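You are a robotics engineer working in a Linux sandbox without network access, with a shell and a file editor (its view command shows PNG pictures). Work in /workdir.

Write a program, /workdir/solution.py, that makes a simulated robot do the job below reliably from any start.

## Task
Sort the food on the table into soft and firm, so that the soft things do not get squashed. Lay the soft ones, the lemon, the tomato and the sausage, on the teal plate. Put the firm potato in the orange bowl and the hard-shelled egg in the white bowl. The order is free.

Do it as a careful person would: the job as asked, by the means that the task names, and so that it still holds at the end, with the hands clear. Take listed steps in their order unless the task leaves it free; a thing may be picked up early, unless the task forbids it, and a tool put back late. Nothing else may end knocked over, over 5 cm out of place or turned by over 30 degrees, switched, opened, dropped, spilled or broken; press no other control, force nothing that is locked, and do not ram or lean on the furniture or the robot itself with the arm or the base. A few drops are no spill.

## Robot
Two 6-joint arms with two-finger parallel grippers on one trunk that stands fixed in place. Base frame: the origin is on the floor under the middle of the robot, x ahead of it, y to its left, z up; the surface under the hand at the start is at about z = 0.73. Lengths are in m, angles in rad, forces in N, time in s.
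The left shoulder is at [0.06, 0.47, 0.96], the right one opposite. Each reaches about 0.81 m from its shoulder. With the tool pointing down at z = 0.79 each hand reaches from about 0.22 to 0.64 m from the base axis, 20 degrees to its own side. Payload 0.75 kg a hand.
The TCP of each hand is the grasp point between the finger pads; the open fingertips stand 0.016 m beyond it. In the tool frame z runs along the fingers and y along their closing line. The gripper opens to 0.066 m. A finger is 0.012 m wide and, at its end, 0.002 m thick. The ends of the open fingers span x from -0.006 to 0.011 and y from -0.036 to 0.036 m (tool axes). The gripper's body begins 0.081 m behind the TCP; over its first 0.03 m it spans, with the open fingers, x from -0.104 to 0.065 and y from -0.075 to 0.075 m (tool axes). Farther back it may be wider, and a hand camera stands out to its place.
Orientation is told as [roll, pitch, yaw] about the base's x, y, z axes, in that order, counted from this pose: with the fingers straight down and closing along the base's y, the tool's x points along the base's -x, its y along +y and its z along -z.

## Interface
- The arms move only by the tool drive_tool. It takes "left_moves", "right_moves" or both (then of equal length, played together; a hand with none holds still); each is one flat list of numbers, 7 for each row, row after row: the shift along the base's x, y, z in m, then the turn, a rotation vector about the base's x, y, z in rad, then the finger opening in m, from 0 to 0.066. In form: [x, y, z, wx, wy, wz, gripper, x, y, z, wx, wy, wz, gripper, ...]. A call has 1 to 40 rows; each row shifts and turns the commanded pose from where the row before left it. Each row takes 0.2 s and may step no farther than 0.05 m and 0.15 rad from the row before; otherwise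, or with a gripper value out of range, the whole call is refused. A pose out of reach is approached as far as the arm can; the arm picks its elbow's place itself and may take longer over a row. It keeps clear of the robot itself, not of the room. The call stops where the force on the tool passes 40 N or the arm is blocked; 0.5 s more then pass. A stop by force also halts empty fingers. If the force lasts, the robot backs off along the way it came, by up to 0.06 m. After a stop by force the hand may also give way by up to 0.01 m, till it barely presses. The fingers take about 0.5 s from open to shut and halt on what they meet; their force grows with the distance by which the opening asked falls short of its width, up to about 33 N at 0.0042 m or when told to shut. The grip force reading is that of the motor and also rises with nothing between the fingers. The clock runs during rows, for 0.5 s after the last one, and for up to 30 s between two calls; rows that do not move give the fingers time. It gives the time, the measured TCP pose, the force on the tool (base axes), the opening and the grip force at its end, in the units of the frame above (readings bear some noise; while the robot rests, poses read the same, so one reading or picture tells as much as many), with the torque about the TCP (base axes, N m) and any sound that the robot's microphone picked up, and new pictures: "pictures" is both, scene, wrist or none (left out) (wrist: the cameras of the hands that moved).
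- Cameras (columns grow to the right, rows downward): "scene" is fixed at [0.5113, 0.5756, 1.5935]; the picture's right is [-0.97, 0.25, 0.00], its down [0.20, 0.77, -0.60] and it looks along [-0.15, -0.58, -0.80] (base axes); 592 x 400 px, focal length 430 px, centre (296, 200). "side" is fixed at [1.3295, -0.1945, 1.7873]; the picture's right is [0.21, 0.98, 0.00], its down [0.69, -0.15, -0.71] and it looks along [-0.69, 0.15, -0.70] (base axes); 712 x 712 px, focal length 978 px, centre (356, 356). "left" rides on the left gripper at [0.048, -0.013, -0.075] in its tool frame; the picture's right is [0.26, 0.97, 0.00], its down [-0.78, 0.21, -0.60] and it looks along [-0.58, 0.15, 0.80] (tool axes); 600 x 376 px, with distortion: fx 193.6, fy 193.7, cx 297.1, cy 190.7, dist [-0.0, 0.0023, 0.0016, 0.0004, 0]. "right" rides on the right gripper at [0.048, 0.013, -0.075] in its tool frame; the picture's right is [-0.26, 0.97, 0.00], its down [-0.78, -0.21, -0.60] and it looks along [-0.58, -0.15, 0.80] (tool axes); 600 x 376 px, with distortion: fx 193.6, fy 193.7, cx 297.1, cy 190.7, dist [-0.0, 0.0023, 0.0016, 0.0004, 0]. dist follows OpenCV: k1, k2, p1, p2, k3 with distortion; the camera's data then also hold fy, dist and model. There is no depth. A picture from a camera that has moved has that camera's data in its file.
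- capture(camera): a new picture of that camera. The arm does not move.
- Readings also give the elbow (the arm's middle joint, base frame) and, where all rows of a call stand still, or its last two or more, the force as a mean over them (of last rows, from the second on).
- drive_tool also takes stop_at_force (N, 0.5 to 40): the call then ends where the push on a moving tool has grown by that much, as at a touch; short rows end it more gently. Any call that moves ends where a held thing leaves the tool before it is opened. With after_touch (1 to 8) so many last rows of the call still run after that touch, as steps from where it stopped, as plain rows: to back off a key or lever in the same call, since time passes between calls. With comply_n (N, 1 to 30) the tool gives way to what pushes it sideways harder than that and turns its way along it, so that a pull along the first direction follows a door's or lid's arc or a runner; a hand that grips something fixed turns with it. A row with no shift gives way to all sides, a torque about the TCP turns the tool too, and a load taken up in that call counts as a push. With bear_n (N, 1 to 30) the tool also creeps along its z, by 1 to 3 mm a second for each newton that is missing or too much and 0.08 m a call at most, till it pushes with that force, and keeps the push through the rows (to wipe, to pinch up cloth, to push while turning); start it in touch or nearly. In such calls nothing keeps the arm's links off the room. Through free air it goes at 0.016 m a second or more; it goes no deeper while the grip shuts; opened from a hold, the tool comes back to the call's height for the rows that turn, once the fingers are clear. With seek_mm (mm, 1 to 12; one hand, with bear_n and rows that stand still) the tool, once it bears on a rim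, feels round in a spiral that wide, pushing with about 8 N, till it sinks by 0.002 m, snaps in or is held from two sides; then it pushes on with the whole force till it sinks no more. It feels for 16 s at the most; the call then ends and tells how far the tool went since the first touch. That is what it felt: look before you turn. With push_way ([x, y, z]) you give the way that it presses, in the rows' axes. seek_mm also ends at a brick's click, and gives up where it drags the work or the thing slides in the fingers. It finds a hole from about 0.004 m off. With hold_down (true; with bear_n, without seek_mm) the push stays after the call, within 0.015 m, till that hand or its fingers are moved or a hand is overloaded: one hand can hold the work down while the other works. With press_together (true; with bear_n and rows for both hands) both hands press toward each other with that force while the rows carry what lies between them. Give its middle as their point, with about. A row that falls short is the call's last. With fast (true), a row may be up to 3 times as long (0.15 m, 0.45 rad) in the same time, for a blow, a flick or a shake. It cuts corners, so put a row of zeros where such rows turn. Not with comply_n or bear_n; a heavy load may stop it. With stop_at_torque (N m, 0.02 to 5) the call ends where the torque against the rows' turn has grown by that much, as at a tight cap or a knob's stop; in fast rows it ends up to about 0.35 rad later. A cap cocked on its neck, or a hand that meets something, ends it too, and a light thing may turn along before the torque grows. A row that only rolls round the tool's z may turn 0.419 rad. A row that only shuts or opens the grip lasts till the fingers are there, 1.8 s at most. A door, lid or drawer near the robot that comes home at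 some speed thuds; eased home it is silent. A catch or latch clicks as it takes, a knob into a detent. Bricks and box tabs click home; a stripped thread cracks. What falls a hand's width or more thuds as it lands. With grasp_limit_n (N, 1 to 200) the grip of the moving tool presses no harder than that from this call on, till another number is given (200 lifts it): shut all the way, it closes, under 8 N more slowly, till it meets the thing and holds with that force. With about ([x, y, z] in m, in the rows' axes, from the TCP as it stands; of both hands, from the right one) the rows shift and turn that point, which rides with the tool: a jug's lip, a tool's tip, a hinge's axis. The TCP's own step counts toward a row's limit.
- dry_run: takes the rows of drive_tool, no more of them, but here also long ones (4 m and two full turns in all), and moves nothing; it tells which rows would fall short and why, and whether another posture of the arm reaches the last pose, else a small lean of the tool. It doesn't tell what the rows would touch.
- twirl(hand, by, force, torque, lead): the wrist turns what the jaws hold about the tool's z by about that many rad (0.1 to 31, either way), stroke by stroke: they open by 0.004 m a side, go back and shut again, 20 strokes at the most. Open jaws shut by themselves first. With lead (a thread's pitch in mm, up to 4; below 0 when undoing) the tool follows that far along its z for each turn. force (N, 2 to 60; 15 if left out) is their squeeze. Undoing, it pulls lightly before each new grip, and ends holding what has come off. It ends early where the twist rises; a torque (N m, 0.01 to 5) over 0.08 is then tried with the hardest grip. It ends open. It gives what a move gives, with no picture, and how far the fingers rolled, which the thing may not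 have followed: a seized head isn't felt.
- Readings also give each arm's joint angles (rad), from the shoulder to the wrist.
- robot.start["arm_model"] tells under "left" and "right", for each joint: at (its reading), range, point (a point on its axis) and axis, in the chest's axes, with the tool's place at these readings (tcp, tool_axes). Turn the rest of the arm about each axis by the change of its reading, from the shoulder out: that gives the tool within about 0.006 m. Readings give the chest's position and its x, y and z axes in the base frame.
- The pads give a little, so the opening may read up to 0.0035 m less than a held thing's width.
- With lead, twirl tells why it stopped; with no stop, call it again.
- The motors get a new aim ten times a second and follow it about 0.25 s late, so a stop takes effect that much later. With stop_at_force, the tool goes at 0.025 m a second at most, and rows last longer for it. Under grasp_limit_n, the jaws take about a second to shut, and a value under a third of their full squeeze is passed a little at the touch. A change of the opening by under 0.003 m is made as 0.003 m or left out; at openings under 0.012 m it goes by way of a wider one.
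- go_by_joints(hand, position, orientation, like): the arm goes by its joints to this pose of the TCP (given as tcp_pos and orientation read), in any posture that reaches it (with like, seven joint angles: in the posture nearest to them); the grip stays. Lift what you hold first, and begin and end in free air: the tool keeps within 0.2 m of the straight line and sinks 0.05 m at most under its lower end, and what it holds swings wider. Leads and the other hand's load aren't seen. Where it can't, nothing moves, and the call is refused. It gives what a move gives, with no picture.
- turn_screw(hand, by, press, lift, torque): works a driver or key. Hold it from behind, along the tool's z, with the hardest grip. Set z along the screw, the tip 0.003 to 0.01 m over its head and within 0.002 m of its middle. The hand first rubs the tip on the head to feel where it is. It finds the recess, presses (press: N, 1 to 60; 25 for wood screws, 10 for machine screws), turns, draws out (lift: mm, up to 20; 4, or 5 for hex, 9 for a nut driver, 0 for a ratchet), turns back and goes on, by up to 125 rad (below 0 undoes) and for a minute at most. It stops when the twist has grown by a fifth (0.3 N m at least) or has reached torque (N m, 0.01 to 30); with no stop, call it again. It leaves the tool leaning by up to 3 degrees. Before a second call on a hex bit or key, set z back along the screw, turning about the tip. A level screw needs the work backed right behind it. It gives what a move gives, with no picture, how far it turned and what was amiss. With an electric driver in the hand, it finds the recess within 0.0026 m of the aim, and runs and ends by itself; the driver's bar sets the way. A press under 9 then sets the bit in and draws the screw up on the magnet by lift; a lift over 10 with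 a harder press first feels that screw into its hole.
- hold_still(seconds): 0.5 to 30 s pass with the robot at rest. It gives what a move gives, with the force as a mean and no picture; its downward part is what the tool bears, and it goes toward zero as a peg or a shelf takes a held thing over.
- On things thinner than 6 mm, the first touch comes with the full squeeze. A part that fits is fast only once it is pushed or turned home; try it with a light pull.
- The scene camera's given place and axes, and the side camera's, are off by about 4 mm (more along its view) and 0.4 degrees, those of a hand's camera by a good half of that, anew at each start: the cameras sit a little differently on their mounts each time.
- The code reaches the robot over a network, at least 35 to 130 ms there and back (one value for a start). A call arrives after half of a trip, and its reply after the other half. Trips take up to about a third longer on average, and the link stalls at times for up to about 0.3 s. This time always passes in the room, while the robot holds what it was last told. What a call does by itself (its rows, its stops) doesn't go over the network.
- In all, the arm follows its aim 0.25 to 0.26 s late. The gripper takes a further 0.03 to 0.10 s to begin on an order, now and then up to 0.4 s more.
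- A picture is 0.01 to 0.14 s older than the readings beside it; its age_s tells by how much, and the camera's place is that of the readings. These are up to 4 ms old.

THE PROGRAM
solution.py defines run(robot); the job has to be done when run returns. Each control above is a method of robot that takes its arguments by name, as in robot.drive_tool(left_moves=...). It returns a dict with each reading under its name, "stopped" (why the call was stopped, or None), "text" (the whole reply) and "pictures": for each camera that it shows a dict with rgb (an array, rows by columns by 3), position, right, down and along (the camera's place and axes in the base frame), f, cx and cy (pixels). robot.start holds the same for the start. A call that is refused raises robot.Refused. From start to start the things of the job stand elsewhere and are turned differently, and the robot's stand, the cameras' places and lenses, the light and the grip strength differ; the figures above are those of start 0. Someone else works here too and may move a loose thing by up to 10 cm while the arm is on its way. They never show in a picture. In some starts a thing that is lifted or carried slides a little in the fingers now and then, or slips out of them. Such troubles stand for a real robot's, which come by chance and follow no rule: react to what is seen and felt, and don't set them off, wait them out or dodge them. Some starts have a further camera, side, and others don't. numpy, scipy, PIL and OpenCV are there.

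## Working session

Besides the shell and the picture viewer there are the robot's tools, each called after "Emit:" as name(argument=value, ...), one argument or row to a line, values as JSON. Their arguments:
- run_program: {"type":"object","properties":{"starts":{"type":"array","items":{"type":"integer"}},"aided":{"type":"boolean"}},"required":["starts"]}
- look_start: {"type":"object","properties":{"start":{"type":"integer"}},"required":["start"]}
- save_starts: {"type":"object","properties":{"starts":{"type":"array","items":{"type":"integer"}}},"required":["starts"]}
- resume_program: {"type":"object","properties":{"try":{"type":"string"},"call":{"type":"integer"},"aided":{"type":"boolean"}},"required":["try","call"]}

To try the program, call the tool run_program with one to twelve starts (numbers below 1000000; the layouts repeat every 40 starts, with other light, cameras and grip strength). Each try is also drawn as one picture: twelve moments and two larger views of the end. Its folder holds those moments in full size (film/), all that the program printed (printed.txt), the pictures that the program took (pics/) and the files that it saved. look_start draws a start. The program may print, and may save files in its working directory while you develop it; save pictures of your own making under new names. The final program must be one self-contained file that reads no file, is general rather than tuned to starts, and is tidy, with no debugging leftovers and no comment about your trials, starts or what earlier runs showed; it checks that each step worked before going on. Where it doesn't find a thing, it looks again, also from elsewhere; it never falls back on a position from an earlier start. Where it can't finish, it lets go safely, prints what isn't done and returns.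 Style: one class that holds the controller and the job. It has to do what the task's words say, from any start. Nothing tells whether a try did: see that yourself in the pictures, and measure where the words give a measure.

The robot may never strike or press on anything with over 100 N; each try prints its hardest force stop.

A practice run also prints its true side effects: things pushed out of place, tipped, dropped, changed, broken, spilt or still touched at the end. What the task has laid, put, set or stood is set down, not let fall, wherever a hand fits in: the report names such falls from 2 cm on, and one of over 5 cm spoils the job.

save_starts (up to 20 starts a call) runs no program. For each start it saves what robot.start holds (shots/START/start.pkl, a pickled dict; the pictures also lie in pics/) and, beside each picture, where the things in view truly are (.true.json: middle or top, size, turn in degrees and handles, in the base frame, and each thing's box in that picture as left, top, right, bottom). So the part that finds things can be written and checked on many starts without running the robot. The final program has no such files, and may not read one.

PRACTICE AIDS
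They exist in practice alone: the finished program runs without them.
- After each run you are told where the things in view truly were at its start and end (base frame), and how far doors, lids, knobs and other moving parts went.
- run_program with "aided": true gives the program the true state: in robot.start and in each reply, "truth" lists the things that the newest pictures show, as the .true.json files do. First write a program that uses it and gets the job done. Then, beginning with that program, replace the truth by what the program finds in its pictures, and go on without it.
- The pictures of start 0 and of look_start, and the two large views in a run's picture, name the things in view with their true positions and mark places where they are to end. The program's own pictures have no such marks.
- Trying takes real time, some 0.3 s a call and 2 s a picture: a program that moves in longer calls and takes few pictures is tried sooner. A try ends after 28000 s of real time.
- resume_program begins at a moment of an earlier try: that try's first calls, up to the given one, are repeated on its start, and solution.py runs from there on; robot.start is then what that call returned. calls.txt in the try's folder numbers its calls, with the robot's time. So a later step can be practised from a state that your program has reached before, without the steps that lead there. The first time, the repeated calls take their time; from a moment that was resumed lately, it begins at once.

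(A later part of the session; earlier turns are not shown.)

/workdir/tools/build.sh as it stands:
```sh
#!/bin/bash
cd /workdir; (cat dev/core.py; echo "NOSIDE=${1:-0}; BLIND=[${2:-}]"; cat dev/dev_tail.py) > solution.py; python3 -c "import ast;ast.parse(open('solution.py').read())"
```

```bash
cd /workdir; sed -n 420,780p dev/core.py
```

```text
        hull = cv2.convexHull(self.project(view, points).round().astype(np.int32))
        cv2.fillPoly(mask, [hull], 0)
        cv2.polylines(mask, [hull], True, 0, 3)

    @staticmethod
    def project(view, points):
        c = (points - view.eye) @ view.axes.T
        depth = np.maximum(c[..., 2], 1e-3)
        x, y = np.clip(c[..., 0] / depth, -3, 3), np.clip(c[..., 1] / depth, -3, 3)
        k1, k2, p1, p2, k3 = view.lens
        r = np.minimum(x * x + y * y, 4)
        gain = 1 + r * (k1 + r * (k2 + r * k3))
        bent = [x * gain + 2 * p1 * x * y + p2 * (r + 2 * x * x), y * gain + p1 * (r + 2 * y * y) + 2 * p2 * x * y]
        return np.stack(bent, -1) * view.focal + view.middle

    @staticmethod
    def sample(image, pixels):
        flat = pixels.reshape(-1, 2).astype(np.float32)
        rows = np.pad(flat, ((0, -len(flat) % 1024), (0, 0))).reshape(-1, 1024, 2)
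        values = cv2.remap(image, rows, None, cv2.INTER_LINEAR)
        return values.reshape((-1,) + image.shape[2:])[:len(flat)].reshape(pixels.shape[:-1] + image.shape[2:])

    def calibrate(self, hand):
        """Finds where the hand's camera truly sits, from the edges of the open fingers."""
        view = self.look(hand)
        smooth = cv2.GaussianBlur(np.sqrt(view.rgb.astype(np.float32)), (0, 0), .7)
        edges = np.sqrt((cv2.Sobel(smooth, -1, 1, 0) ** 2 + cv2.Sobel(smooth, -1, 0, 1) ** 2).sum(-1))
        lines = self.fingers(FINGER_EDGES, OPEN).reshape(-1, 2, 3) @ view.tool.T + view.tcp
        counts = [14, 5, 14] * 2
        points = np.concatenate([np.linspace(*line, count) for line, count in zip(lines, counts)])
        ahead = points + .01 * np.repeat(lines[:, 1] - lines[:, 0], counts, 0)
        steps = np.arange(-7, 8) * .001
        shifts = np.stack(np.meshgrid(steps, steps, steps), -1).reshape(-1, 3)
        broad = np.sqrt(cv2.GaussianBlur(edges, (0, 0), 1.2))
        strength = self.sample(broad, self.project(view, points - shifts[:, None]))
        shift = shifts[np.argmax(strength.mean(-1) - 550 * (shifts ** 2).sum(-1))]
        for _ in range(2):
            pixels = self.project(view, points - shift)
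            normal = self.unit(self.project(view, ahead - shift) - pixels)[:, ::-1] * [1, -1]
            offsets = np.linspace(-2.5, 2.5, 21)
            profile = self.sample(edges, pixels[:, None] + normal[:, None] * offsets[:, None])
            weight = np.maximum(profile - .7 * profile.max(-1, keepdims=True), 1e-6)
            found = pixels + normal * (weight @ offsets / weight.sum(-1))[:, None]
            clear = (profile.max(-1) > 2) & (np.abs(offsets[profile.argmax(-1)]) < 2.4)
            shift = least_squares(
                lambda s: np.r_[((self.project(view, points - s) - found) * normal).sum(-1) * clear, s / .005],
                shift, loss='soft_l1', f_scale=.4, x_scale=.001).x
        self.mount[hand] = self.mount[hand] + shift @ view.tool

    # ------------------------------------------------------------------ finding things

    def silhouette(self, view, thing, count=24):
        """Points where the camera's rays graze the thing; its centre may be a list of centres."""
        eye = (view.eye - thing.centre) @ thing.axes / KINDS[thing.name].half
        far = np.maximum(np.linalg.norm(eye, axis=-1, keepdims=True), 1.05)
        toward = self.unit(eye)
        across = self.unit(np.cross(toward, [1, 0, 0]))
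        angle = np.linspace(0, 2 * np.pi, count, endpoint=False)[:, None]
        ring = np.cos(angle) * across[..., None, :] + np.sin(angle) * np.cross(toward, across)[..., None, :]
        ring = (toward / far)[..., None, :] + ring * np.sqrt(1 - far ** -2)[..., None, :]
        if thing.name in VESSELS:
            ring = np.where(ring[..., 2:] > 0, self.unit(ring * [1, 1, 0]), ring)
        return thing.centre[..., None, :] + self.skin(thing, ring)

    def outline(self, view, thing, count):
        """The thing's outline in the picture, with outward normals and pixels per metre."""
        points = self.silhouette(view, thing, count)
        rim = self.project(view, points)
        normal = self.unit((np.roll(rim, -1, -2) - np.roll(rim, 1, -2))[..., ::-1] * [1, -1])
        normal *= np.sign((normal * (rim - rim.mean(-2, keepdims=True))).sum((-1, -2), keepdims=True))
        return rim, normal, view.focal[0] / np.maximum((points - view.eye) @ view.axes[2], .03)

    def rate(self, view, thing, likeness):
        """How well the thing explains the picture: its colour and shading inside, and an edge along its outline."""
        vessel = thing.name in VESSELS
        rim, normal, scale = self.outline(view, thing, 48 if vessel else 24)
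        band = normal * np.maximum(.004 * scale, 2)[..., None]
        inner = rim - band
        core = (inner + rim.mean(-2, keepdims=True)) / 2
        body = np.concatenate([inner, core], -2)
        seen = self.sample(view.free, inner) * self.sample(view.free, rim + band)

        def average(values, weight):
            return (values * weight).sum(-1) / (weight.sum(-1) + .03 * weight.shape[-1])

        colour = average(self.sample(likeness, body), self.sample(view.free, body))
        slope, x, y = self.sample(view.slope, rim), normal[..., 0], normal[..., 1]
        edge = np.maximum(average(slope[..., 0] * (x * x - y * y) + slope[..., 1] * 2 * x * y, seen), 0)
        shading = 1 if vessel else .4 + average(self.sample(view.slope, core)[..., 2], self.sample(view.free, core))
        return colour * edge ** 2 * shading * np.minimum(seen.mean(-1) / (.2 if vessel else .85), 1)

    def score_map(self, view, name, grid):
        """The best rating at each place of the grid, and the yaw that gives it."""
        likeness = self.tables[name][view.code]
        core = KINDS[name].half[1] * .7 * np.array([[0, 0, 0], [1, 0, 0], [-1, 0, 0], [0, 1, 0], [0, -1, 0]])
        pixels = self.project(view, grid[..., None, :] + core)
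        hopeful = self.sample(likeness * view.free, pixels).sum(-1) > .3 * self.sample(view.free, pixels).sum(-1) + .1
        score, turned = np.zeros(grid.shape[:2], np.float32), np.zeros(grid.shape[:2])
        if hopeful.any():
            count = {'sausage': 24, 'potato': 8, 'lemon': 6, 'egg': 6}.get(name, 1)
            yaws = np.arange(count) * np.pi / count
            rated = np.array([self.rate(view, self.lying(name, grid[hopeful], yaw), likeness) for yaw in yaws])
            score[hopeful], turned[hopeful] = rated.max(0), yaws[rated.argmax(0)]
        return score, turned

    def vacant(self, view, name, grid):
        """Weights that count against the places where the picture shows another known thing."""
        mask = np.ones_like(view.free)
        for other, thing in self.things.items():
            if name in JOB and other not in (name, JOB[name].vessel, *self.unsure):
                heart = Record(**{**vars(thing), 'size': .9 if other in VESSELS else .6})
                if ((thing.centre - view.eye) @ view.axes[2]) > .05:
                    self.cover(mask, view, self.silhouette(view, heart))
        return .4 + .6 * self.sample(mask, self.project(view, grid))

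    def places(self, name, low, high, pitch):
        """A grid of places where the thing's middle would lie."""
        axes = [np.arange(a, b, pitch) for a, b in zip(low, high)]
        grid = np.stack(np.meshgrid(*axes, [TABLE], indexing='ij'), -1)[:, :, 0]
        grid[..., 2] = (TABLE if name in VESSELS else self.ground(grid)) + KINDS[name].height
        return grid

    @staticmethod
    def spread_out(score, inner, outer):
        """The best score between inner and outer grid steps from each place."""
        steps = np.arange(-outer, outer + 1)
        away = np.hypot(steps[:, None], steps)
        return cv2.dilate(score, ((away >= inner) & (away <= outer)).astype(np.uint8))

    def search(self, views, name):
        """The likeliest place of the thing on the whole table and its score; patterns that repeat count less."""
        pitch = .004
        grid = self.places(name, (.16, -.56), (.84, .56), pitch)
        maps = [self.score_map(view, name, grid) for view in views]
        scores = []
        for view, (score, _) in zip(views, maps):
            score = score * self.vacant(view, name, grid)
            if name in JOB:
                score -= .7 * self.spread_out(score, int(max(.04, KINDS[name].half[0]) / pitch), int(.09 / pitch))
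            scores.append(np.maximum(score, 0))
        total = np.mean([self.spread_out(score, 0, 3) for score in scores], 0)
        rank = total * (total >= self.spread_out(total, 0, int(KINDS[name].half[0] / pitch)))
        for place in self.refuted[name]:
            rank[np.linalg.norm(grid - place, axis=-1) < .04] *= .5
        peak = np.unravel_index(rank.argmax(), rank.shape)
        near = np.linalg.norm(grid - grid[peak], axis=-1) < .025
        bests = [np.unravel_index((score * near).argmax(), score.shape) for score in scores]
        weights = np.array([score[best] * near[best] for score, best in zip(scores, bests)]) ** 2
        centre = np.average([grid[peak]] + [grid[best] for best in bests], 0, np.r_[1e-9, weights])
        clearest = weights.argmax()
        return self.lying(name, centre, maps[clearest][1][bests[clearest]]), total[peak]

    def spot(self, view, name, around, reach):
        """The thing as this view shows it near a place, and its score."""
        grid = self.places(name, around[:2] - reach, around[:2] + reach, .003)
        score, yaw = self.score_map(view, name, grid)
        away = np.linalg.norm((grid - around)[..., :2], axis=-1)
        best = np.unravel_index(np.argmax(score * self.vacant(view, name, grid) - away - (away > reach)), score.shape)
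        return self.lying(name, grid[best], yaw[best]), score[best]

    def trace(self, view, thing, reach):
        """Follows the thing's true edge within reach of its expected outline."""
        count = 120 if thing.name in VESSELS else 72
        rim, normal, scale = self.outline(view, thing, count)
        offsets = np.linspace(-reach, reach, 41)
        way = normal[:, None]
        pixels = rim[:, None] + (scale[:, None] * offsets)[..., None] * way
        likeness = self.tables[thing.name][view.code]
        step = np.linalg.norm(self.sample(view.lab, pixels - way) - self.sample(view.lab, pixels + way), axis=-1)
        free = self.sample(view.free, pixels - 2 * way) * self.sample(view.free, pixels + 2 * way) > .99
        fading = self.sample(likeness, pixels - 3 * way) - self.sample(likeness, pixels + 3 * way)
        gain = np.where(free, np.sqrt(step) * (1 + .5 * fading), 2) - .5 * (offsets / reach) ** 2
        kink = .5 * ((offsets[:, None] - offsets) / .0012) ** 2
        total, choices = np.zeros(len(offsets)), []
        for row in np.concatenate([gain] * 3):
            options = total - kink
            choices.append(options.argmax(1))
            total = options.max(1) + row
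        path = [total.argmax()]
        for choice in choices[:0:-1]:
            path.append(choice[path[-1]])
        taken = np.arange(count), np.array(path[::-1][count:2 * count])
        return Record(view=view, edge=pixels[taken], normal=normal, scale=scale, free=free[taken],
                      weight=np.minimum(step[taken] / 10, 1) * free[taken])

    def misfit(self, sighting, thing, skew):
        """How far the traced edge lies outside the thing's outline, in metres."""
        view = self.skewed(sighting.view, skew)
        rim = self.project(view, self.silhouette(view, thing, len(sighting.edge)))
        return ((sighting.edge - rim) * sighting.normal).sum(-1) / sighting.scale

    def fit(self, sightings, thing, skew, height):
        """The thing's pose and the hand's skew that suit all sightings; a held thing has no known height."""
        held = height is None
        upward, size = (.02, .003) if held else (.001, .003) if thing.name in VESSELS else (.002, .02)
        doubts = np.r_[.02, .02, upward, .5, .01, size, np.array([.04, .04, .005]) / (100 if held else 1)]
        expected = np.r_[thing.centre[:2], thing.centre[2] if held else height, 0, 0, 1, 0, 0, 0]

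        def moved(x):
            return Record(name=thing.name, centre=x[:3], axes=thing.axes @ self.turn(x[3] * UP), bend=x[4], size=x[5])

        def residuals(x):
            edges = np.concatenate([self.misfit(s, moved(x), x[6:]) * s.weight / .001 for s in sightings])
            return np.r_[.4 * edges / (1 + edges ** 2) ** .25, (x - expected) / doubts]

        start = np.r_[thing.centre, 0, thing.bend, thing.size, skew]
        x = least_squares(residuals, start, x_scale=[.001] * 3 + [.03, .001] + [.01] * 4, max_nfev=20).x
        return moved(x), x[6:]

    def refine(self, view, thing, skew, sightings, height):
        """Adds this view to the sightings and fits the thing to them."""
        sightings.append(None)
        for reach in (.009, .005):
            sightings[-1] = self.trace(self.skewed(view, skew), thing, reach)
            thing, skew = self.fit(sightings, thing, skew, height)
        self.skewed(view, skew)
        return thing, skew

    def agreement(self, sighting, thing, skew):
        """The share of the visible outline that lies on a clear edge."""
        good = np.minimum(1.5 * sighting.weight, 1) / (1 + (self.misfit(sighting, thing, skew) / .0025) ** 4)
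        return good.sum() / max(sighting.free.sum(), (.15 if thing.name in VESSELS else .6) * len(good))

    def recognise(self, view, name, around, reach):
        """The thing near a place, if colour and outline suit it and nothing else better; else None."""
        seen, score = self.spot(view, name, around, reach)
        rivals = [other for other in (JOB if name in JOB else VESSELS) if other != name]
        if score < .12 or any(self.spot(view, other, seen.centre, .024)[1] > score + .1 for other in rivals):
            self.note('  not', name, 'score %.2f' % score)
            return None
        sightings = []
        seen, skew = self.refine(view, seen, np.zeros(3), sightings, seen.centre[2])
        agreement = self.agreement(sightings[0], seen, skew)
        self.skewed(view, np.zeros(3))
        self.note('  sees', name, 'score %.2f agree %.2f' % (score, agreement), 'moved', (seen.centre - around) * 1000)
        return seen if agreement > .55 and agreement + score > (1 if name in JOB else .9) else None

    def bulges(self, sighting, thing, skew, tool, aside):
        """How far the thing's two flanks stand out from its expected shape, that far aside from its middle."""
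        out = self.misfit(sighting, thing, skew)
        x, y, _ = ((self.silhouette(sighting.view, thing, len(out)) - thing.centre) @ tool).T
        near = np.exp(-((x - aside) / .009) ** 2) * (sighting.weight + .02)
        return np.array([np.average(out, weights=near * (side * y > 0) + 1e-9) for side in (1, -1)])

    def survey(self):
        """Finds all things with the fixed cameras."""
        views = self.overview()
        for name in KINDS:
            seen, score = self.search(views, name)
            self.note('survey', name, seen.centre * 1000, 'score %.2f' % score)
            if name in self.settled and (score < .3 or self.apart(seen, self.settled[name]) < .035):
                seen, score = self.settled[name], 1
            self.things[name] = seen
            self.unsure = self.unsure - {name} if score > .2 else self.unsure | {name}
            if score > .3 and len(self.on_table) < len(KINDS):
                self.on_table.append(seen.centre[:2])

    def seek(self, name):
        """Looks from several places with the hands' cameras for a thing that the fixed ones hardly show."""
        best = .18
        for hand, side in HANDS.items():
            for x, y in ((.28, .33), (.28, .08), (.45, .08), (.45, .33)):
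                lookout = np.array([x, y * side, TABLE + .22])
                self.move(hand, lookout, self.leaning(hand, lookout, 0, 0), tries=1)
                seen, score = self.search([self.look(hand)], name)
                self.note('seek', name, hand, seen.centre * 1000, 'score %.2f' % score)
                if score > best:
                    self.things[name], best = seen, score
            self.park(hand)

    def refute(self, name, trouble):
        """Makes later searches doubt the thing's present place."""
        self.refuted[name].append(self.things[name].centre)
        self.settled.pop(name, None)
        return Setback(f'the {name} {trouble}')

    def hover(self, hand, name, aim, spare=None):
        """Brings the hand's camera over the thing and finds it and its neighbours anew; aim gives the tool for it."""
        for _ in range(4):
            thing, tool = self.things[name], aim()
            if tool is None:
                raise self.refute(name, f'is out of the reach of the {hand} hand')
            self.rise(hand)
            self.move(hand, thing.centre - .14 * tool[:, 2], tool, within=.015)
            view = self.look(hand)
            seen = self.recognise(view, name, thing.centre, .13)
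            if seen is None:
                raise self.refute(name, 'is not where it was seen')
            self.things[name] = seen
            self.unsure.discard(name)
            if name in JOB:
                self.cover(view.free, view, self.silhouette(view, seen))
            for other, known in self.things.items():
                if other not in (name, spare) and self.apart(known, seen) < .12 + KINDS[other].half[0]:
                    self.things[other] = self.recognise(view, other, known.centre, .04) or known
            again = aim()
            if again is not None and self.apart(seen, thing) < .03 and np.linalg.norm(self.between(tool, again)) < .5:
                return
        raise Setback(f'the {name} is seen at a new place each time')

    def sight(self, hand, thing, skew, sightings, height):
        """Takes one more picture of a thing under the hand, and fits it and the hand's skew to all of them."""
        view = self.skewed(self.look(hand), skew)
        seen, score = self.spot(view, thing.name, thing.centre, .02)
        if score > max(.1, 1.3 * self.rate(view, thing, self.tables[thing.name][view.code])):
            thing.centre = seen.centre
        thing, skew = self.refine(view, thing, skew, sightings, height)
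        agreement = self.agreement(sightings[-1], thing, skew)
        self.note('  sight', thing.name, 'score %.2f agree %.2f' % (score, agreement), 'skew', np.degrees(skew), 'size %.3f' % thing.size, (thing.centre - view.tcp) @ view.tool * 1000)
        if agreement < (.65 if thing.name in JOB else .5) or thing.size < .945:
            raise self.refute(thing.name, 'does not look right from close by')
        self.things[thing.name] = thing
        return thing, skew

    def near_side(self, hand, vessel):
        """The middle of a bowl or, in a far bowl and on the plate, a place that lies nearer to the shoulder."""
        centre = self.things[vessel].centre
        way = (centre - self.shoulder(hand)) * [1, 1, 0]
        return centre - self.unit(way) * (.046 if vessel == 'plate' else np.clip(np.linalg.norm(way) - RANGE, 0, .042))

    def visit(self, hand, name):
        """Measures a vessel, and the hand's skew over it, while the hand is still empty."""
        surveyed = self.things[name]
        try:
            self.hover(hand, name, lambda: self.facing(hand, self.things[name].centre, .14))
            vessel, skew, sightings = self.things[name], np.zeros(3), []
            for above in (.16, .09):
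                self.regard(hand, self.near_side(hand, name), above)
                vessel, skew = self.sight(hand, vessel, skew, sightings, TABLE + KINDS[name].height)
            self.learn(hand, skew)
            self.note('visit', name, vessel.centre * 1000, 'skew', np.degrees(self.skew[hand]))
        except Setback:
            # Glare may hide it from the hand's camera; then a clear and steady sight from afar will do.
            self.park(hand)
            seen, score = self.search(self.overview(), name)
            self.note('AFAR', name, seen.centre * 1000, 'score %.2f' % score)
            if score < .35 or self.apart(seen, surveyed) > .03:
                raise
            vessel, self.refuted[name] = surveyed, []
        self.things[name] = self.settled[name] = vessel

    # ------------------------------------------------------------------ taking

    def plan_grasp(self, hand, name):
        """The cheapest way for this hand to take the thing; its tool is None if there is none."""
        thing, (long, short, _) = self.things[name], KINDS[name].half
        bearing, plans = self.bearing(hand, thing.centre), [Record(tool=None, room=-1, cost=np.inf)]
        under = [vessel for vessel in VESSELS if self.lies_in(thing, vessel)]
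        for twist in np.arange(24) * np.pi / 12:
            yaw = self.wrap(self.heading(thing) + twist, bearing)
            width = 2 * np.hypot(short * np.cos(twist), long * np.sin(twist))
            tool = self.leaning(hand, thing.centre, yaw, 0, .14)
            if tool is None or abs(yaw - bearing) > 2.3 or width > (.058 if name == 'egg' else 2 * short + .0005):
                continue
            opening = min(OPEN, width + .018)
            points = thing.centre + self.hand_points(opening) @ tool.T
            deepest = max(.003, (self.ground(thing.centre) + .004 - points[:, 2].min()) / -tool[2, 2])
            back = max(deepest, JOB[name].back)
            room = self.room(points - back * tool[:, 2], [name] + under)
            failures = sum(used == hand and np.linalg.norm(self.between(pose, tool)) < .5
                           for used, pose in self.failed[name])
```

```bash
cd /workdir; sed -n 780,1090p dev/core.py; cat dev/dev_tail.py
```

```text
                           for used, pose in self.failed[name])
            cost = (100 * max(.01 - room, 0) + .1 * abs(yaw - bearing) + 15 * (width - 2 * short) + 30 * back
                    + self.tilt(tool) + 2 * abs(tool[2, 1]) + .5 * failures)
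            plans.append(Record(tool=tool, opening=opening, back=back, deepest=deepest, room=room, cost=cost))
        return min(plans, key=lambda plan: plan.cost)

    def approach(self, hand, name, plan):
        """Feeds the fingers down by sight till they stand just over the thing's flanks."""
        if self.opening[hand] != plan.opening:
            self.set_fingers(hand, plan.opening)
        thing, skew, sightings = self.things[name], np.zeros(3), []
        tool, goal, planned, aside = plan.tool, thing.centre, self.heading(thing), 0
        height = self.ground(goal) + KINDS[name].height
        slack = max((plan.opening - 2 * KINDS[name].half[1]) / 4, .0008)
        for stage, above in enumerate((.13, .085, .055) + (.036,) * 5):
            self.move(hand, goal - above * tool[:, 2], tool @ self.turn(-skew), pace=.012,
                      within=.005 if stage < 2 else .002)
            thing, skew = self.sight(hand, thing, skew, sightings, height)
            if stage < 3 and name != 'tomato':
                tool = self.turn((self.heading(thing) - planned) * UP) @ plan.tool
            if stage < 2 and name == 'potato':      # too thick at its middle to come free of the open fingers
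                aside = min((-.01, .01),
                            key=lambda x: sum(self.bulges(s, thing, skew, tool, x).sum() for s in sightings))
            goal = thing.centre + tool @ (aside, self.bulges(sightings[-1], thing, skew, tool, aside) @ (.5, -.5), 0)
            miss = (goal - self.pose(hand)[0]) @ tool
            if stage >= 3 and abs(miss[1]) < slack and abs(miss[0]) < .004:
                break
        self.learn(hand, skew)
        return goal, tool

    def shut(self, hand, name):
        """Shuts the fingers gently; under a very light squeeze they may need more time or a little more force."""
        touching = min(2 * KINDS[name].half[1] + .002, OPEN - .001)
        for factor in (1, 1, 1.5):
            self.set_fingers(hand, 0, grasp_limit_n=JOB[name].squeeze * factor)
            if self.width(hand) < touching or self.now[hand + '_grip_force'] > 3:
                break
        self.note('shut', name, self.width(hand) * 1000, self.now[hand + '_grip_force'])

    def take(self, hand, name):
        """Shuts the fingers on the thing and tells how it sits in them."""
        plan = self.plan_grasp(hand, name)
        self.note('take', name, hand, 'tilt %.0f room %.1f back %.1f' % (np.degrees(np.arccos(-plan.tool[2, 2] * .99999)), plan.room * 1000, plan.back * 1000))
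        goal, tool = self.approach(hand, name, plan)
        back = plan.back
        for regrips in range(3, -1, -1):
            grip = goal - back * tool[:, 2]
            self.move(hand, grip, tool, within=.002, pace=.006, tries=2)
            self.note('down', name, (grip - self.pose(hand)[0]) @ tool * 1000, self.now[hand + '_wrist_force'])
            if (grip - self.pose(hand)[0]) @ tool[:, 2] > .008:
                raise Setback(f'the fingers did not get down round the {name}')
            self.shut(hand, name)
            # The tomato all but fills the gripper, so the tips take it just above its widest part.
            short = .0595 - self.width(hand)
            if name != 'tomato' or short < 0 or back <= plan.deepest or not regrips:
                break
            self.let_go(hand, plan.opening)
            back = max(back - min(.002 + short, .006), plan.deepest)
        if self.width(hand) < 1.1 * KINDS[name].half[1]:
            raise Setback(f'the {name} is not between the fingers')
        thing, (point, tool) = self.things[name], self.pose(hand)
        held = Record(name=name, centre=(thing.centre - point) @ tool * [1, 0, 1], axes=tool.T @ thing.axes,
                      bend=thing.bend, size=thing.size, width=self.width(hand))
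        held.offset = held.centre - self.seat(self.look(hand), held)
        return held

    # ------------------------------------------------------------------ setting down

    def holds(self, hand, held):
        return self.opening[hand] == 0 and self.width(hand) > .55 * held.width

    def check_hold(self, hand, held):
        if not self.holds(hand, held):
            raise Setback(f'the {held.name} slipped out of the fingers')

    @staticmethod
    def carried(held, point, tool):
        return Record(name=held.name, centre=point + tool @ held.centre, axes=tool @ held.axes, bend=held.bend, size=1.)

    def seat(self, view, held):
        """Where the picture shows the middle of the held thing, in the tool's frame."""
        thing = self.carried(held, view.tcp, view.tool)
        for _ in range(2):
            thing, _ = self.refine(view, thing, np.zeros(3), [], None)
        self.note('seat', held.name, held.centre * 1000, (thing.centre - view.tcp) @ view.tool * 1000)
        self.skewed(view, np.zeros(3))
        return (thing.centre - view.tcp) @ view.tool

    def load_points(self, held):
        """Points on the held thing, in the tool's frame."""
        ball = self.unit(np.stack(np.meshgrid(*[np.arange(-3., 4)] * 3), -1).reshape(-1, 3))
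        return held.centre + self.skin(held, ball)

    def free_spots(self, hand, name, vessel):
        """Where the thing might be set down, and the best such place; without a vessel, on the table."""
        if vessel is None:
            grid = self.places(name, (.2, -.4), (.6, .4), .025).reshape(-1, 3)
            inside = []
            if len(self.on_table) > 3:
                inside = Delaunay(self.on_table, qhull_options='QJ').find_simplex(grid[:, :2]) >= 0
            return [*grid[inside], self.things[name].centre], np.array([.36, 0, 0])
        middle, reach = (self.things[vessel].centre, .066) if vessel == 'plate' else (self.near_side(hand, vessel), 0)
        grid = self.places(name, middle[:2] - reach, middle[:2] + reach + .001, .011).reshape(-1, 3)
        wish = middle + self.turn(self.bearing(hand, middle) * UP) @ (*JOB[name].spot, 0)
        return grid[np.linalg.norm((grid - middle)[:, :2], axis=-1) < reach + .002], wish

    def plan_release(self, hand, held, vessel):
        """The cheapest pose that leaves the held thing just over a free spot."""
        name, plans = held.name, []
        opening = min(OPEN, held.width + .016)
        food = self.load_points(held)
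        load = np.concatenate([food, self.hand_points(opening)])
        spots, wish = self.free_spots(hand, name, vessel)
        for spot in spots:
            bearing = self.bearing(hand, spot)
            for swing in np.arange(-6, 7) * np.pi / 12:
                tool = self.leaning(hand, spot, bearing + swing, 0, .04)
                if tool is None:
                    continue
                point = spot - tool @ held.centre
                points = point + load @ tool.T
                lift = (self.ground(points) - points[:, 2]).max() + .004
                room = self.room(points + lift * UP, (name, vessel))
                cost = (100 * max(.012 - room, 0) + 60 * lift + .1 * abs(swing) + 3 * max(self.tilt(tool) - .7, 0)
                        + 20 * np.linalg.norm((spot - wish)[:2]))
                if vessel is None:
                    cost += 500 * max(.02 - room, 0)
                else:
                    out = np.linalg.norm((points[:len(food)] - self.things[vessel].centre)[:, :2], axis=-1).max()
                    cost += 100 * max(out + .015 - KINDS[vessel].half[0], 0)
                plans.append(Record(point=point + lift * UP, tool=tool, opening=opening, cost=cost))
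        if not plans:
            raise Setback(f'the {hand} hand does not reach a place for the {name}')
        return min(plans, key=lambda plan: plan.cost)

    def headroom(self, held, poses):
        """The height of the TCP at which the hand and its load pass over everything at these poses."""
        load = np.concatenate([self.load_points(held), self.hand_points(held.width)])
        swept = np.concatenate([point * [1, 1, 0] + load @ tool.T for point, tool in poses])
        height = TABLE + .026 - swept[:, 2].min()
        while height < TABLE + .2 and self.room(swept + height * UP, [held.name]) < .018:
            height += .004
        self.note('carry', held.name, 'bottom %.0f' % ((height + swept[:, 2].min() - TABLE) * 1000))
        return height + (.02 if held.name == 'sausage' else 0)      # its ends droop

    def carry(self, hand, held, plan):
        """Carries the held thing to over its place, each leg as low as it can, so that a slip does no harm."""
        route = self.route(hand, plan.point, plan.tool, .012)
        level = route[0][0][2]
        for end in range(len(route), 1, -5)[::-1]:
            leg, last = route[max(end - 6, 0):end], end == len(route)
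            height = max(self.headroom(held, leg), plan.point[2] + .015 if last else 0)
            if height > level + .008:
                point, tool = self.pose(hand)
                self.move(hand, np.r_[point[:2], height], tool, within=.008, pace=.012)
                self.check_hold(hand, held)
            (point, tool), level = leg[-1], height
            self.move(hand, np.r_[point[:2], height], tool, within=.007, pace=.02, tries=1 + last)
            self.check_hold(hand, held)

    def inspect(self, hand, held, vessel):
        """Sees how the thing now sits in the fingers; tells whether its vessel still stands where it was."""
        view = self.look(hand)
        if held.name != 'sausage':
            held.centre = (self.seat(view, held) + held.offset) * [1, 0, 1]
        if vessel is None:
            return True
        self.cover(view.free, view, self.silhouette(view, self.carried(held, view.tcp, view.tool)))
        known = self.things[vessel]
        # From here the hand's camera sees too little of the plate's rim to search for it.
        reach, margin = (.01, .03) if vessel == 'plate' else (.13, .02)
        seen = self.recognise(view, vessel, known.centre, reach)
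        if seen is None:
            (seen, score), margin = self.search(self.overview(), vessel), .03
            self.note('fixed', vessel, 'score %.2f' % score, (seen.centre - known.centre) * 1000)
            if score < (.08 if self.apart(seen, known) < margin else .25):
                raise Setback(f'the {vessel} is not seen')
        if self.apart(seen, known) < margin:
            return True
        self.note('VESSEL MOVED', vessel, (seen.centre - known.centre) * 1000)
        for thing in [self.things[name] for name in JOB if self.lies_in(self.things[name], vessel)]:
            thing.centre = thing.centre + seen.centre - known.centre
        self.things[vessel] = self.settled[vessel] = seen
        return False

    def set_down(self, hand, held, vessel):
        """Lowers the held thing into the vessel, or without one onto the table, and lets go."""
        for _ in range(4):
            self.carry(hand, held, self.plan_release(hand, held, vessel))
            if self.inspect(hand, held, vessel):
                break
        else:
            raise Setback(f'the {vessel} is seen at a new place each time')
        plan = self.plan_release(hand, held, vessel)
        self.note('release', held.name, plan.point * 1000, 'tilt %.0f' % np.degrees(self.tilt(plan.tool)))
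        point, tool = self.pose(hand)
        if np.linalg.norm((plan.point - point)[:2]) > .007 or np.linalg.norm(self.between(tool, plan.tool)) > .1:
            self.carry(hand, held, plan)
        self.move(hand, plan.point + .012 * UP, plan.tool, pace=.008, tries=1)
        self.move(hand, plan.point, plan.tool, within=.003, pace=.004, tries=2)
        self.note('at', (plan.point - self.pose(hand)[0]) * 1000, self.width(hand) * 1000, self.now[hand + '_wrist_force'])
        self.check_hold(hand, held)
        self.let_go(hand, plan.opening)
        self.things[held.name] = self.carried(held, *self.pose(hand))
        self.rise(hand)
        self.set_fingers(hand, OPEN)

    def deliver(self, hand, held, vessel):
        """Sets the thing down in the vessel or, where that fails, back on the table."""
        for target in (vessel, vessel, vessel, None, None):
            try:
                return self.set_down(hand, held, target)
            except Setback as setback:
                self.drive(hand, np.zeros((4, 6)))
                if not self.holds(hand, held):
                    raise
                print(f'Trying again with the {held.name}: {setback}')
                self.note('RETRY', setback)
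        raise Setback(f'the {held.name} could not be set down')

    def confirm(self, hand, name):
        """Checks by sight that the thing lies in its vessel."""
        vessel = JOB[name].vessel
        self.regard(hand, self.things[name].centre, .14)
        seen, score = self.spot(self.look(hand), name, self.things[vessel].centre, KINDS[vessel].half[0] - .022)
        self.note('confirm', name, 'score %.2f' % score, (seen.centre - self.things[name].centre) * 1000)
        if score < .1:
            raise Setback(f'the {name} is not seen in the {vessel}')
        self.things[name] = self.settled[name] = seen

    # ------------------------------------------------------------------ the job

    def pending(self):
        return [name for name, job in JOB.items()
                if self.things[name] is not self.settled.get(name) or not self.lies_in(self.things[name], job.vessel)]

    def serving(self, hand, vessel):
        return self.facing(hand, self.near_side(hand, vessel), 0, .04)

    def best_hand(self, name):
        """The hand that takes the thing most easily; one that also reaches its vessel comes first."""
        def cost(hand):
            tool = self.serving(hand, JOB[name].vessel)
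            return self.plan_grasp(hand, name).cost + (5 if tool is None else 2 * self.tilt(tool))
        return min(HANDS, key=cost)

    def transfer(self, name):
        """Brings one thing to its vessel, or to where the other hand can take it over."""
        vessel = JOB[name].vessel
        for doubtful in (vessel, name):
            if doubtful in self.unsure:
                self.seek(doubtful)
        if all(self.serving(hand, vessel) is None for hand in HANDS):
            raise self.refute(vessel, 'is out of the reach of both hands')
        hand = self.best_hand(name)
        if not self.mount[hand].any():
            self.calibrate(hand)
        direct = self.serving(hand, vessel) is not None
        if direct:
            self.visit(hand, vessel)
        skew = self.skew[hand]
        try:
            self.hover(hand, name, lambda: self.plan_grasp(hand, name).tool, spare=vessel)
            if self.lies_in(self.things[name], vessel):
                self.settled[name] = self.things[name]
                return
            self.settled.pop(name, None)
            held = self.take(hand, name)
        except Setback:
            self.failed[name].append((hand, self.pose(hand)[1]))
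            raise
        self.skew[hand] = skew
        self.deliver(hand, held, vessel if direct else None)
        if self.lies_in(self.things[name], vessel):
            self.confirm(hand, name)

    def withdraw(self):
        """Lets go and brings both hands clear of the table."""
        for hand in HANDS:
            for _ in range(3):
                try:
                    if self.opening[hand] == 0:
                        self.let_go(hand, min(OPEN, self.width(hand) + .03))
                    self.park(hand)
                    if self.opening[hand] != OPEN:
                        self.set_fingers(hand, OPEN)
                    break
                except Setback as setback:
                    print(f'Withdrawing the {hand} hand: {setback}')

    def work(self):
        while True:
            self.withdraw()
            self.survey()
            names = [name for name in self.pending() if self.attempts[name] < ATTEMPTS]
            if not names:
                break
            name = min(names, key=lambda name: (self.attempts[name] // 2,
                                                self.plan_grasp(self.best_hand(name), name).room < .003))
            self.attempts[name] += 1
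            try:
                self.transfer(name)
            except Setback as setback:
                print(f'Starting anew with the {name}: {setback}')
                self.note('SETBACK', name, setback)
        for name in self.pending():
            print(f'Not done: the {name} is not known to lie in the {JOB[name].vessel}.')


def run(robot):
    Sorter(robot).work()

import pickle, traceback, time
np.set_printoptions(precision=1,suppress=True,linewidth=200)
class Dev(Sorter):
    log=[]
    def note(self,*a):
        with open('notes.txt','a') as f: print('%.0f'%self.now['t'],*a,file=f)
    def make_view(self,camera,picture):
        self.log.append((camera,dict(self.now,pictures={camera:picture}),self.skew.get(camera),self.mount.get(camera),dict(self.things)))
        return super().make_view(camera,picture)
    def inspect(self,hand,held,vessel):
        for c in ('scene','side'):
            if c in self.robot.start['pictures']: self.log.append((c,dict(self.now,pictures={c:self.robot.capture(camera=c)['pictures'][c]}),None,None,dict(self.things)))
        return super().inspect(hand,held,vessel)
    def drive(self,hand,rows,**o):
        try: super().drive(hand,rows,**o)
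        finally:
            with open('moves.txt','a') as f: print('%.1f'%self.now['t'],hand,len(rows),np.array(self.now[hand+'_tcp_pos'])*1000,np.degrees(self.now[hand+'_orientation']),self.now[hand+'_wrist_force'],'%.1f'%(self.width(hand)*1000),self.now[hand+'_grip_force'],'J %.2f %.2f'%tuple(self.now[hand+'_joint angles'][4:6]),self.now['stopped'] or '',[l for l in self.now['text'].split('\n') if 'sound' in l or 'hear' in l or 'out of reach' in l],file=f)
def run(robot):
    if NOSIDE or round(robot.start['left_tcp_pos'][0],4) in BLIND: robot.start['pictures'].pop('side',None)
    x=Dev(robot)
    try: x.work()
    finally: pickle.dump(x.log,open('log.pkl','wb'))
```

```bash
cd /workdir; tools/build.sh 0 "0.372" && echo built; cat tools/brief.sh
```

```text
built
#!/bin/bash
for d in /workdir/runs/$1*; do echo "== $(basename $d)"; grep -E "SETBACK|RETRY|STUCK|MOVED|AFAR|fixed" $d/notes.txt | cut -c1-170 | head -20
awk '/shut/{printf "%s %.1f/%.1f; ",substr($3,1,3),$4,$5} /confirm/{printf "ok %s | ",$5} END{print ""}' $d/notes.txt
grep -o "J [-0-9.]* [-0-9.]*" $d/moves.txt | awk 'BEGIN{m=9}{if($3<m)m=$3; a=$2<0?-$2:$2; if(a>M)M=a}END{printf "min bend %.2f max roll %.2f; ",m,M}'; echo "short: $(grep -c 'out of reach' $d/moves.txt)"; grep -E "sound|hear" $d/moves.txt | sed 's/ left.*\[\x27/ /; s/ right.*\[\x27/ /' | head -5; done
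```

Emit:
run_program(
  starts=[86,26,62,105,147],
  aided=false,
)

```text
start 86: the program ran to its end; ended at 390 s after 262 calls; force stops 0; side effects: none; picture: runs/035_start86/film.png
truly, at the start (base frame, m): lemon middle [0.291, 0.215, 0.758]; teal melamine plate middle [0.568, 0.294, 0.74], turned 105.0 degrees; tomato middle [0.428, 0.081, 0.756]; sausage middle [0.283, 0.332, 0.742]; potato middle [0.301, 0.03, 0.756], turned -84.0 degrees; orange melamine bowl middle [0.569, 0.03, 0.758], turned -180.0 degrees; egg middle [0.244, -0.049, 0.749], turned -72.0 degrees; white melamine bowl middle [0.626, -0.126, 0.758], turned -97.0 degrees; cream checker middle [0.479, -0.26, 0.746], turned -168.0 degrees; cream checker middle [0.439, -0.3, 0.746], turned -118.0 degrees; cream checker middle [0.519, -0.3, 0.746], turned -171.0 degrees
truly, at the end (base frame, m): lemon middle [0.603, 0.34, 0.762]; teal melamine plate middle [0.568, 0.294, 0.74], turned 105.0 degrees; tomato middle [0.57, 0.253, 0.76]; sausage middle [0.513, 0.314, 0.746]; potato middle [0.571, 0.025, 0.76], turned -35.0 degrees; orange melamine bowl middle [0.567, 0.03, 0.758], turned -178.0 degrees; egg middle [0.637, -0.125, 0.753], turned -43.0 degrees; white melamine bowl middle [0.624, -0.13, 0.758], turned -93.0 degrees; cream checker middle [0.439, -0.3, 0.746], turned -118.0 degrees; cream checker middle [0.439, -0.38, 0.746], turned -119.0 degrees; cream checker middle [0.439, -0.46, 0.746], turned -100.0 degrees; cream checker middle [0.479, -0.26, 0.746], turned -168.0 degrees

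start 26: the program ran to its end; ended at 386 s after 268 calls; force stops 0; side effects: none; picture: runs/035_start26/film.png
truly, at the start (base frame, m): lemon middle [0.297, 0.095, 0.758]; teal melamine plate middle [0.596, 0.202, 0.74], turned 85.0 degrees; tomato middle [0.337, -0.14, 0.756]; sausage middle [0.297, 0.267, 0.742]; potato middle [0.223, -0.15, 0.756], turned 84.0 degrees; orange melamine bowl middle [0.47, -0.083, 0.758], turned 180.0 degrees; egg middle [0.346, -0.203, 0.749], turned -135.0 degrees; white melamine bowl middle [0.483, -0.248, 0.758], turned -96.0 degrees; cream checker middle [0.38, -0.373, 0.746], turned -168.0 degrees; cream checker middle [0.34, -0.413, 0.746], turned -118.0 degrees; cream checker middle [0.42, -0.413, 0.746], turned -171.0 degrees; cream checker middle [0.34, -0.493, 0.746], turned -119.0 degrees
truly, at the end (base frame, m): lemon middle [0.632, 0.237, 0.762]; teal melamine plate middle [0.596, 0.202, 0.74], turned 85.0 degrees; tomato middle [0.59, 0.162, 0.76]; sausage middle [0.553, 0.224, 0.746]; potato middle [0.469, -0.08, 0.761], turned 54.0 degrees; orange melamine bowl middle [0.47, -0.083, 0.758], turned 180.0 degrees; egg middle [0.479, -0.243, 0.753], turned 138.0 degrees; white melamine bowl middle [0.483, -0.248, 0.758], turned -96.0 degrees; cream checker middle [0.34, -0.413, 0.746], turned -118.0 degrees; cream checker middle [0.38, -0.373, 0.746], turned -168.0 degrees; cream checker middle [0.34, -0.493, 0.746], turned -119.0 degrees; cream checker middle [0.42, -0.413, 0.746], turned -171.0 degrees; cream checker middle [0.38, -0.533, 0.746], turned -177.0 degrees

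start 62: the program ran to its end; ended at 400 s after 280 calls; force stops 0; side effects: none; picture: runs/035_start62/film.png
truly, at the start (base frame, m): lemon middle [0.394, 0.127, 0.758]; teal melamine plate middle [0.614, 0.161, 0.74], turned 86.0 degrees; tomato middle [0.355, -0.013, 0.756]; sausage middle [0.378, 0.213, 0.742]; potato middle [0.332, -0.158, 0.756], turned 158.0 degrees; orange melamine bowl middle [0.595, -0.056, 0.758], turned 171.0 degrees; egg middle [0.425, -0.253, 0.749], turned 113.0 degrees; white melamine bowl middle [0.579, -0.258, 0.758], turned 167.0 degrees
truly, at the end (base frame, m): lemon middle [0.661, 0.192, 0.762]; teal melamine plate middle [0.614, 0.161, 0.74], turned 86.0 degrees; tomato middle [0.612, 0.112, 0.76]; sausage middle [0.57, 0.181, 0.746]; potato middle [0.601, -0.053, 0.76], turned -164.0 degrees; orange melamine bowl middle [0.597, -0.056, 0.758], turned 169.0 degrees; egg middle [0.582, -0.259, 0.753], turned 115.0 degrees; white melamine bowl middle [0.579, -0.258, 0.758], turned 167.0 degrees; cream checker middle [0.44, -0.424, 0.746], turned -118.0 degrees; cream checker middle [0.48, -0.384, 0.746], turned -168.0 degrees

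start 105: the program ran to its end; ended at 382 s after 285 calls; force stops 0; side effects: none; picture: runs/035_start105/film.png
truly, at the start (base frame, m): lemon middle [0.33, 0.181, 0.758]; teal melamine plate middle [0.65, 0.248, 0.74], turned 89.0 degrees; tomato middle [0.445, 0.181, 0.756]; sausage middle [0.44, 0.297, 0.742]; potato middle [0.334, -0.044, 0.756], turned -3.0 degrees; orange melamine bowl middle [0.506, 0.005, 0.758], turned 90.0 degrees; egg middle [0.365, -0.116, 0.75], turned -123.0 degrees; white melamine bowl middle [0.665, -0.125, 0.758], turned 91.0 degrees; cream checker middle [0.48, -0.238, 0.746], turned -168.0 degrees; cream checker middle [0.44, -0.278, 0.746], turned -118.0 degrees; cream checker middle [0.52, -0.278, 0.746], turned -171.0 degrees; cream checker middle [0.44, -0.358, 0.746], turned -119.0 degrees; cream checker middle [0.48, -0.398, 0.746], turned -177.0 degrees
truly, at the end (base frame, m): lemon middle [0.696, 0.282, 0.762]; teal melamine plate middle [0.65, 0.248, 0.74], turned 89.0 degrees; tomato middle [0.662, 0.198, 0.76]; sausage middle [0.596, 0.268, 0.746]; potato middle [0.507, 0.004, 0.76], turned 37.0 degrees; orange melamine bowl middle [0.504, -0.001, 0.758], turned 90.0 degrees; egg middle [0.663, -0.116, 0.753], turned 154.0 degrees; white melamine bowl middle [0.655, -0.129, 0.758], turned 95.0 degrees; cream checker middle [0.44, -0.278, 0.746], turned -118.0 degrees; cream checker middle [0.44, -0.358, 0.746], turned -119.0 degrees; cream checker middle [0.44, -0.438, 0.746], turned -100.0 degrees

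start 147: the program ran to its end; ended at 382 s after 268 calls; force stops 0; side effects: none; picture: runs/035_start147/film.png
truly, at the start (base frame, m): lemon middle [0.425, 0.129, 0.758]; teal melamine plate middle [0.646, 0.216, 0.74], turned -30.0 degrees; tomato middle [0.35, 0.019, 0.756]; sausage middle [0.338, 0.245, 0.742]; potato middle [0.339, -0.132, 0.756], turned -1.0 degrees; orange melamine bowl middle [0.547, -0.023, 0.758], turned 0.0 degrees; egg middle [0.437, -0.256, 0.751], turned -10.0 degrees; white melamine bowl middle [0.555, -0.19, 0.758], turned 180.0 degrees; cream checker middle [0.418, -0.31, 0.746], turned -168.0 degrees; cream checker middle [0.378, -0.35, 0.746], turned -118.0 degrees
truly, at the end (base frame, m): lemon middle [0.682, 0.253, 0.762]; teal melamine plate middle [0.646, 0.216, 0.74], turned -30.0 degrees; tomato middle [0.656, 0.167, 0.76]; sausage middle [0.594, 0.239, 0.746]; potato middle [0.555, -0.017, 0.76], turned 53.0 degrees; orange melamine bowl middle [0.549, -0.02, 0.758], turned 0.0 degrees; egg middle [0.55, -0.193, 0.753], turned -27.0 degrees; white melamine bowl middle [0.555, -0.19, 0.758], turned 180.0 degrees; cream checker middle [0.378, -0.35, 0.746], turned -118.0 degrees; cream checker middle [0.418, -0.31, 0.746], turned -168.0 degrees; cream checker middle [0.378, -0.43, 0.746], turned -119.0 degrees; cream checker middle [0.458, -0.35, 0.746], turned -171.0 degrees; cream checker middle [0.378, -0.51, 0.746], turned -100.0 degrees; cream checker middle [0.418, -0.47, 0.746], turned -177.0 degrees
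```

```bash
cd /workdir; tools/brief.sh 035; cat runs/035_*/printed.txt
```

```text
== 035_start105
egg 42.0/6.8; ok 0.57 | pot 61.8/18.0; ok 0.39 | sau 21.5/0.9; ok 0.60 | tom 63.2/3.0; ok 0.74 | lem 56.0/2.5; ok 0.70 | 
min bend 0.47 max roll 0.13; short: 0
== 035_start147
egg 40.7/6.1; ok 0.63 | pot 62.3/16.6; ok 0.44 | sau 18.2/1.3; ok 0.59 | tom 62.1/2.9; ok 0.74 | lem 55.7/3.2; ok 0.76 | 
min bend 0.64 max roll 0.07; short: 0
== 035_start26
egg 40.3/6.9; ok 0.70 | pot 61.6/18.2; ok 0.48 | sau 18.2/2.3; ok 0.54 | tom 63.5/3.4; ok 0.75 | lem 55.9/2.4; ok 0.75 | 
min bend 0.41 max roll 0.41; short: 0
== 035_start62
egg 40.3/6.2; ok 0.80 | pot 62.7/16.3; ok 0.39 | sau 17.9/1.3; ok 0.53 | tom 61.2/3.8; ok 0.71 | lem 55.1/3.3; ok 0.58 | 
min bend 0.58 max roll 0.09; short: 0
== 035_start86
egg 40.3/9.1; ok 0.57 | pot 62.1/15.5; ok 0.37 | sau 20.6/0.8; ok 0.49 | tom 62.9/3.6; ok 0.78 | lem 55.7/4.3; ok 0.75 | 
min bend 0.37 max roll 0.17; short: 0
```

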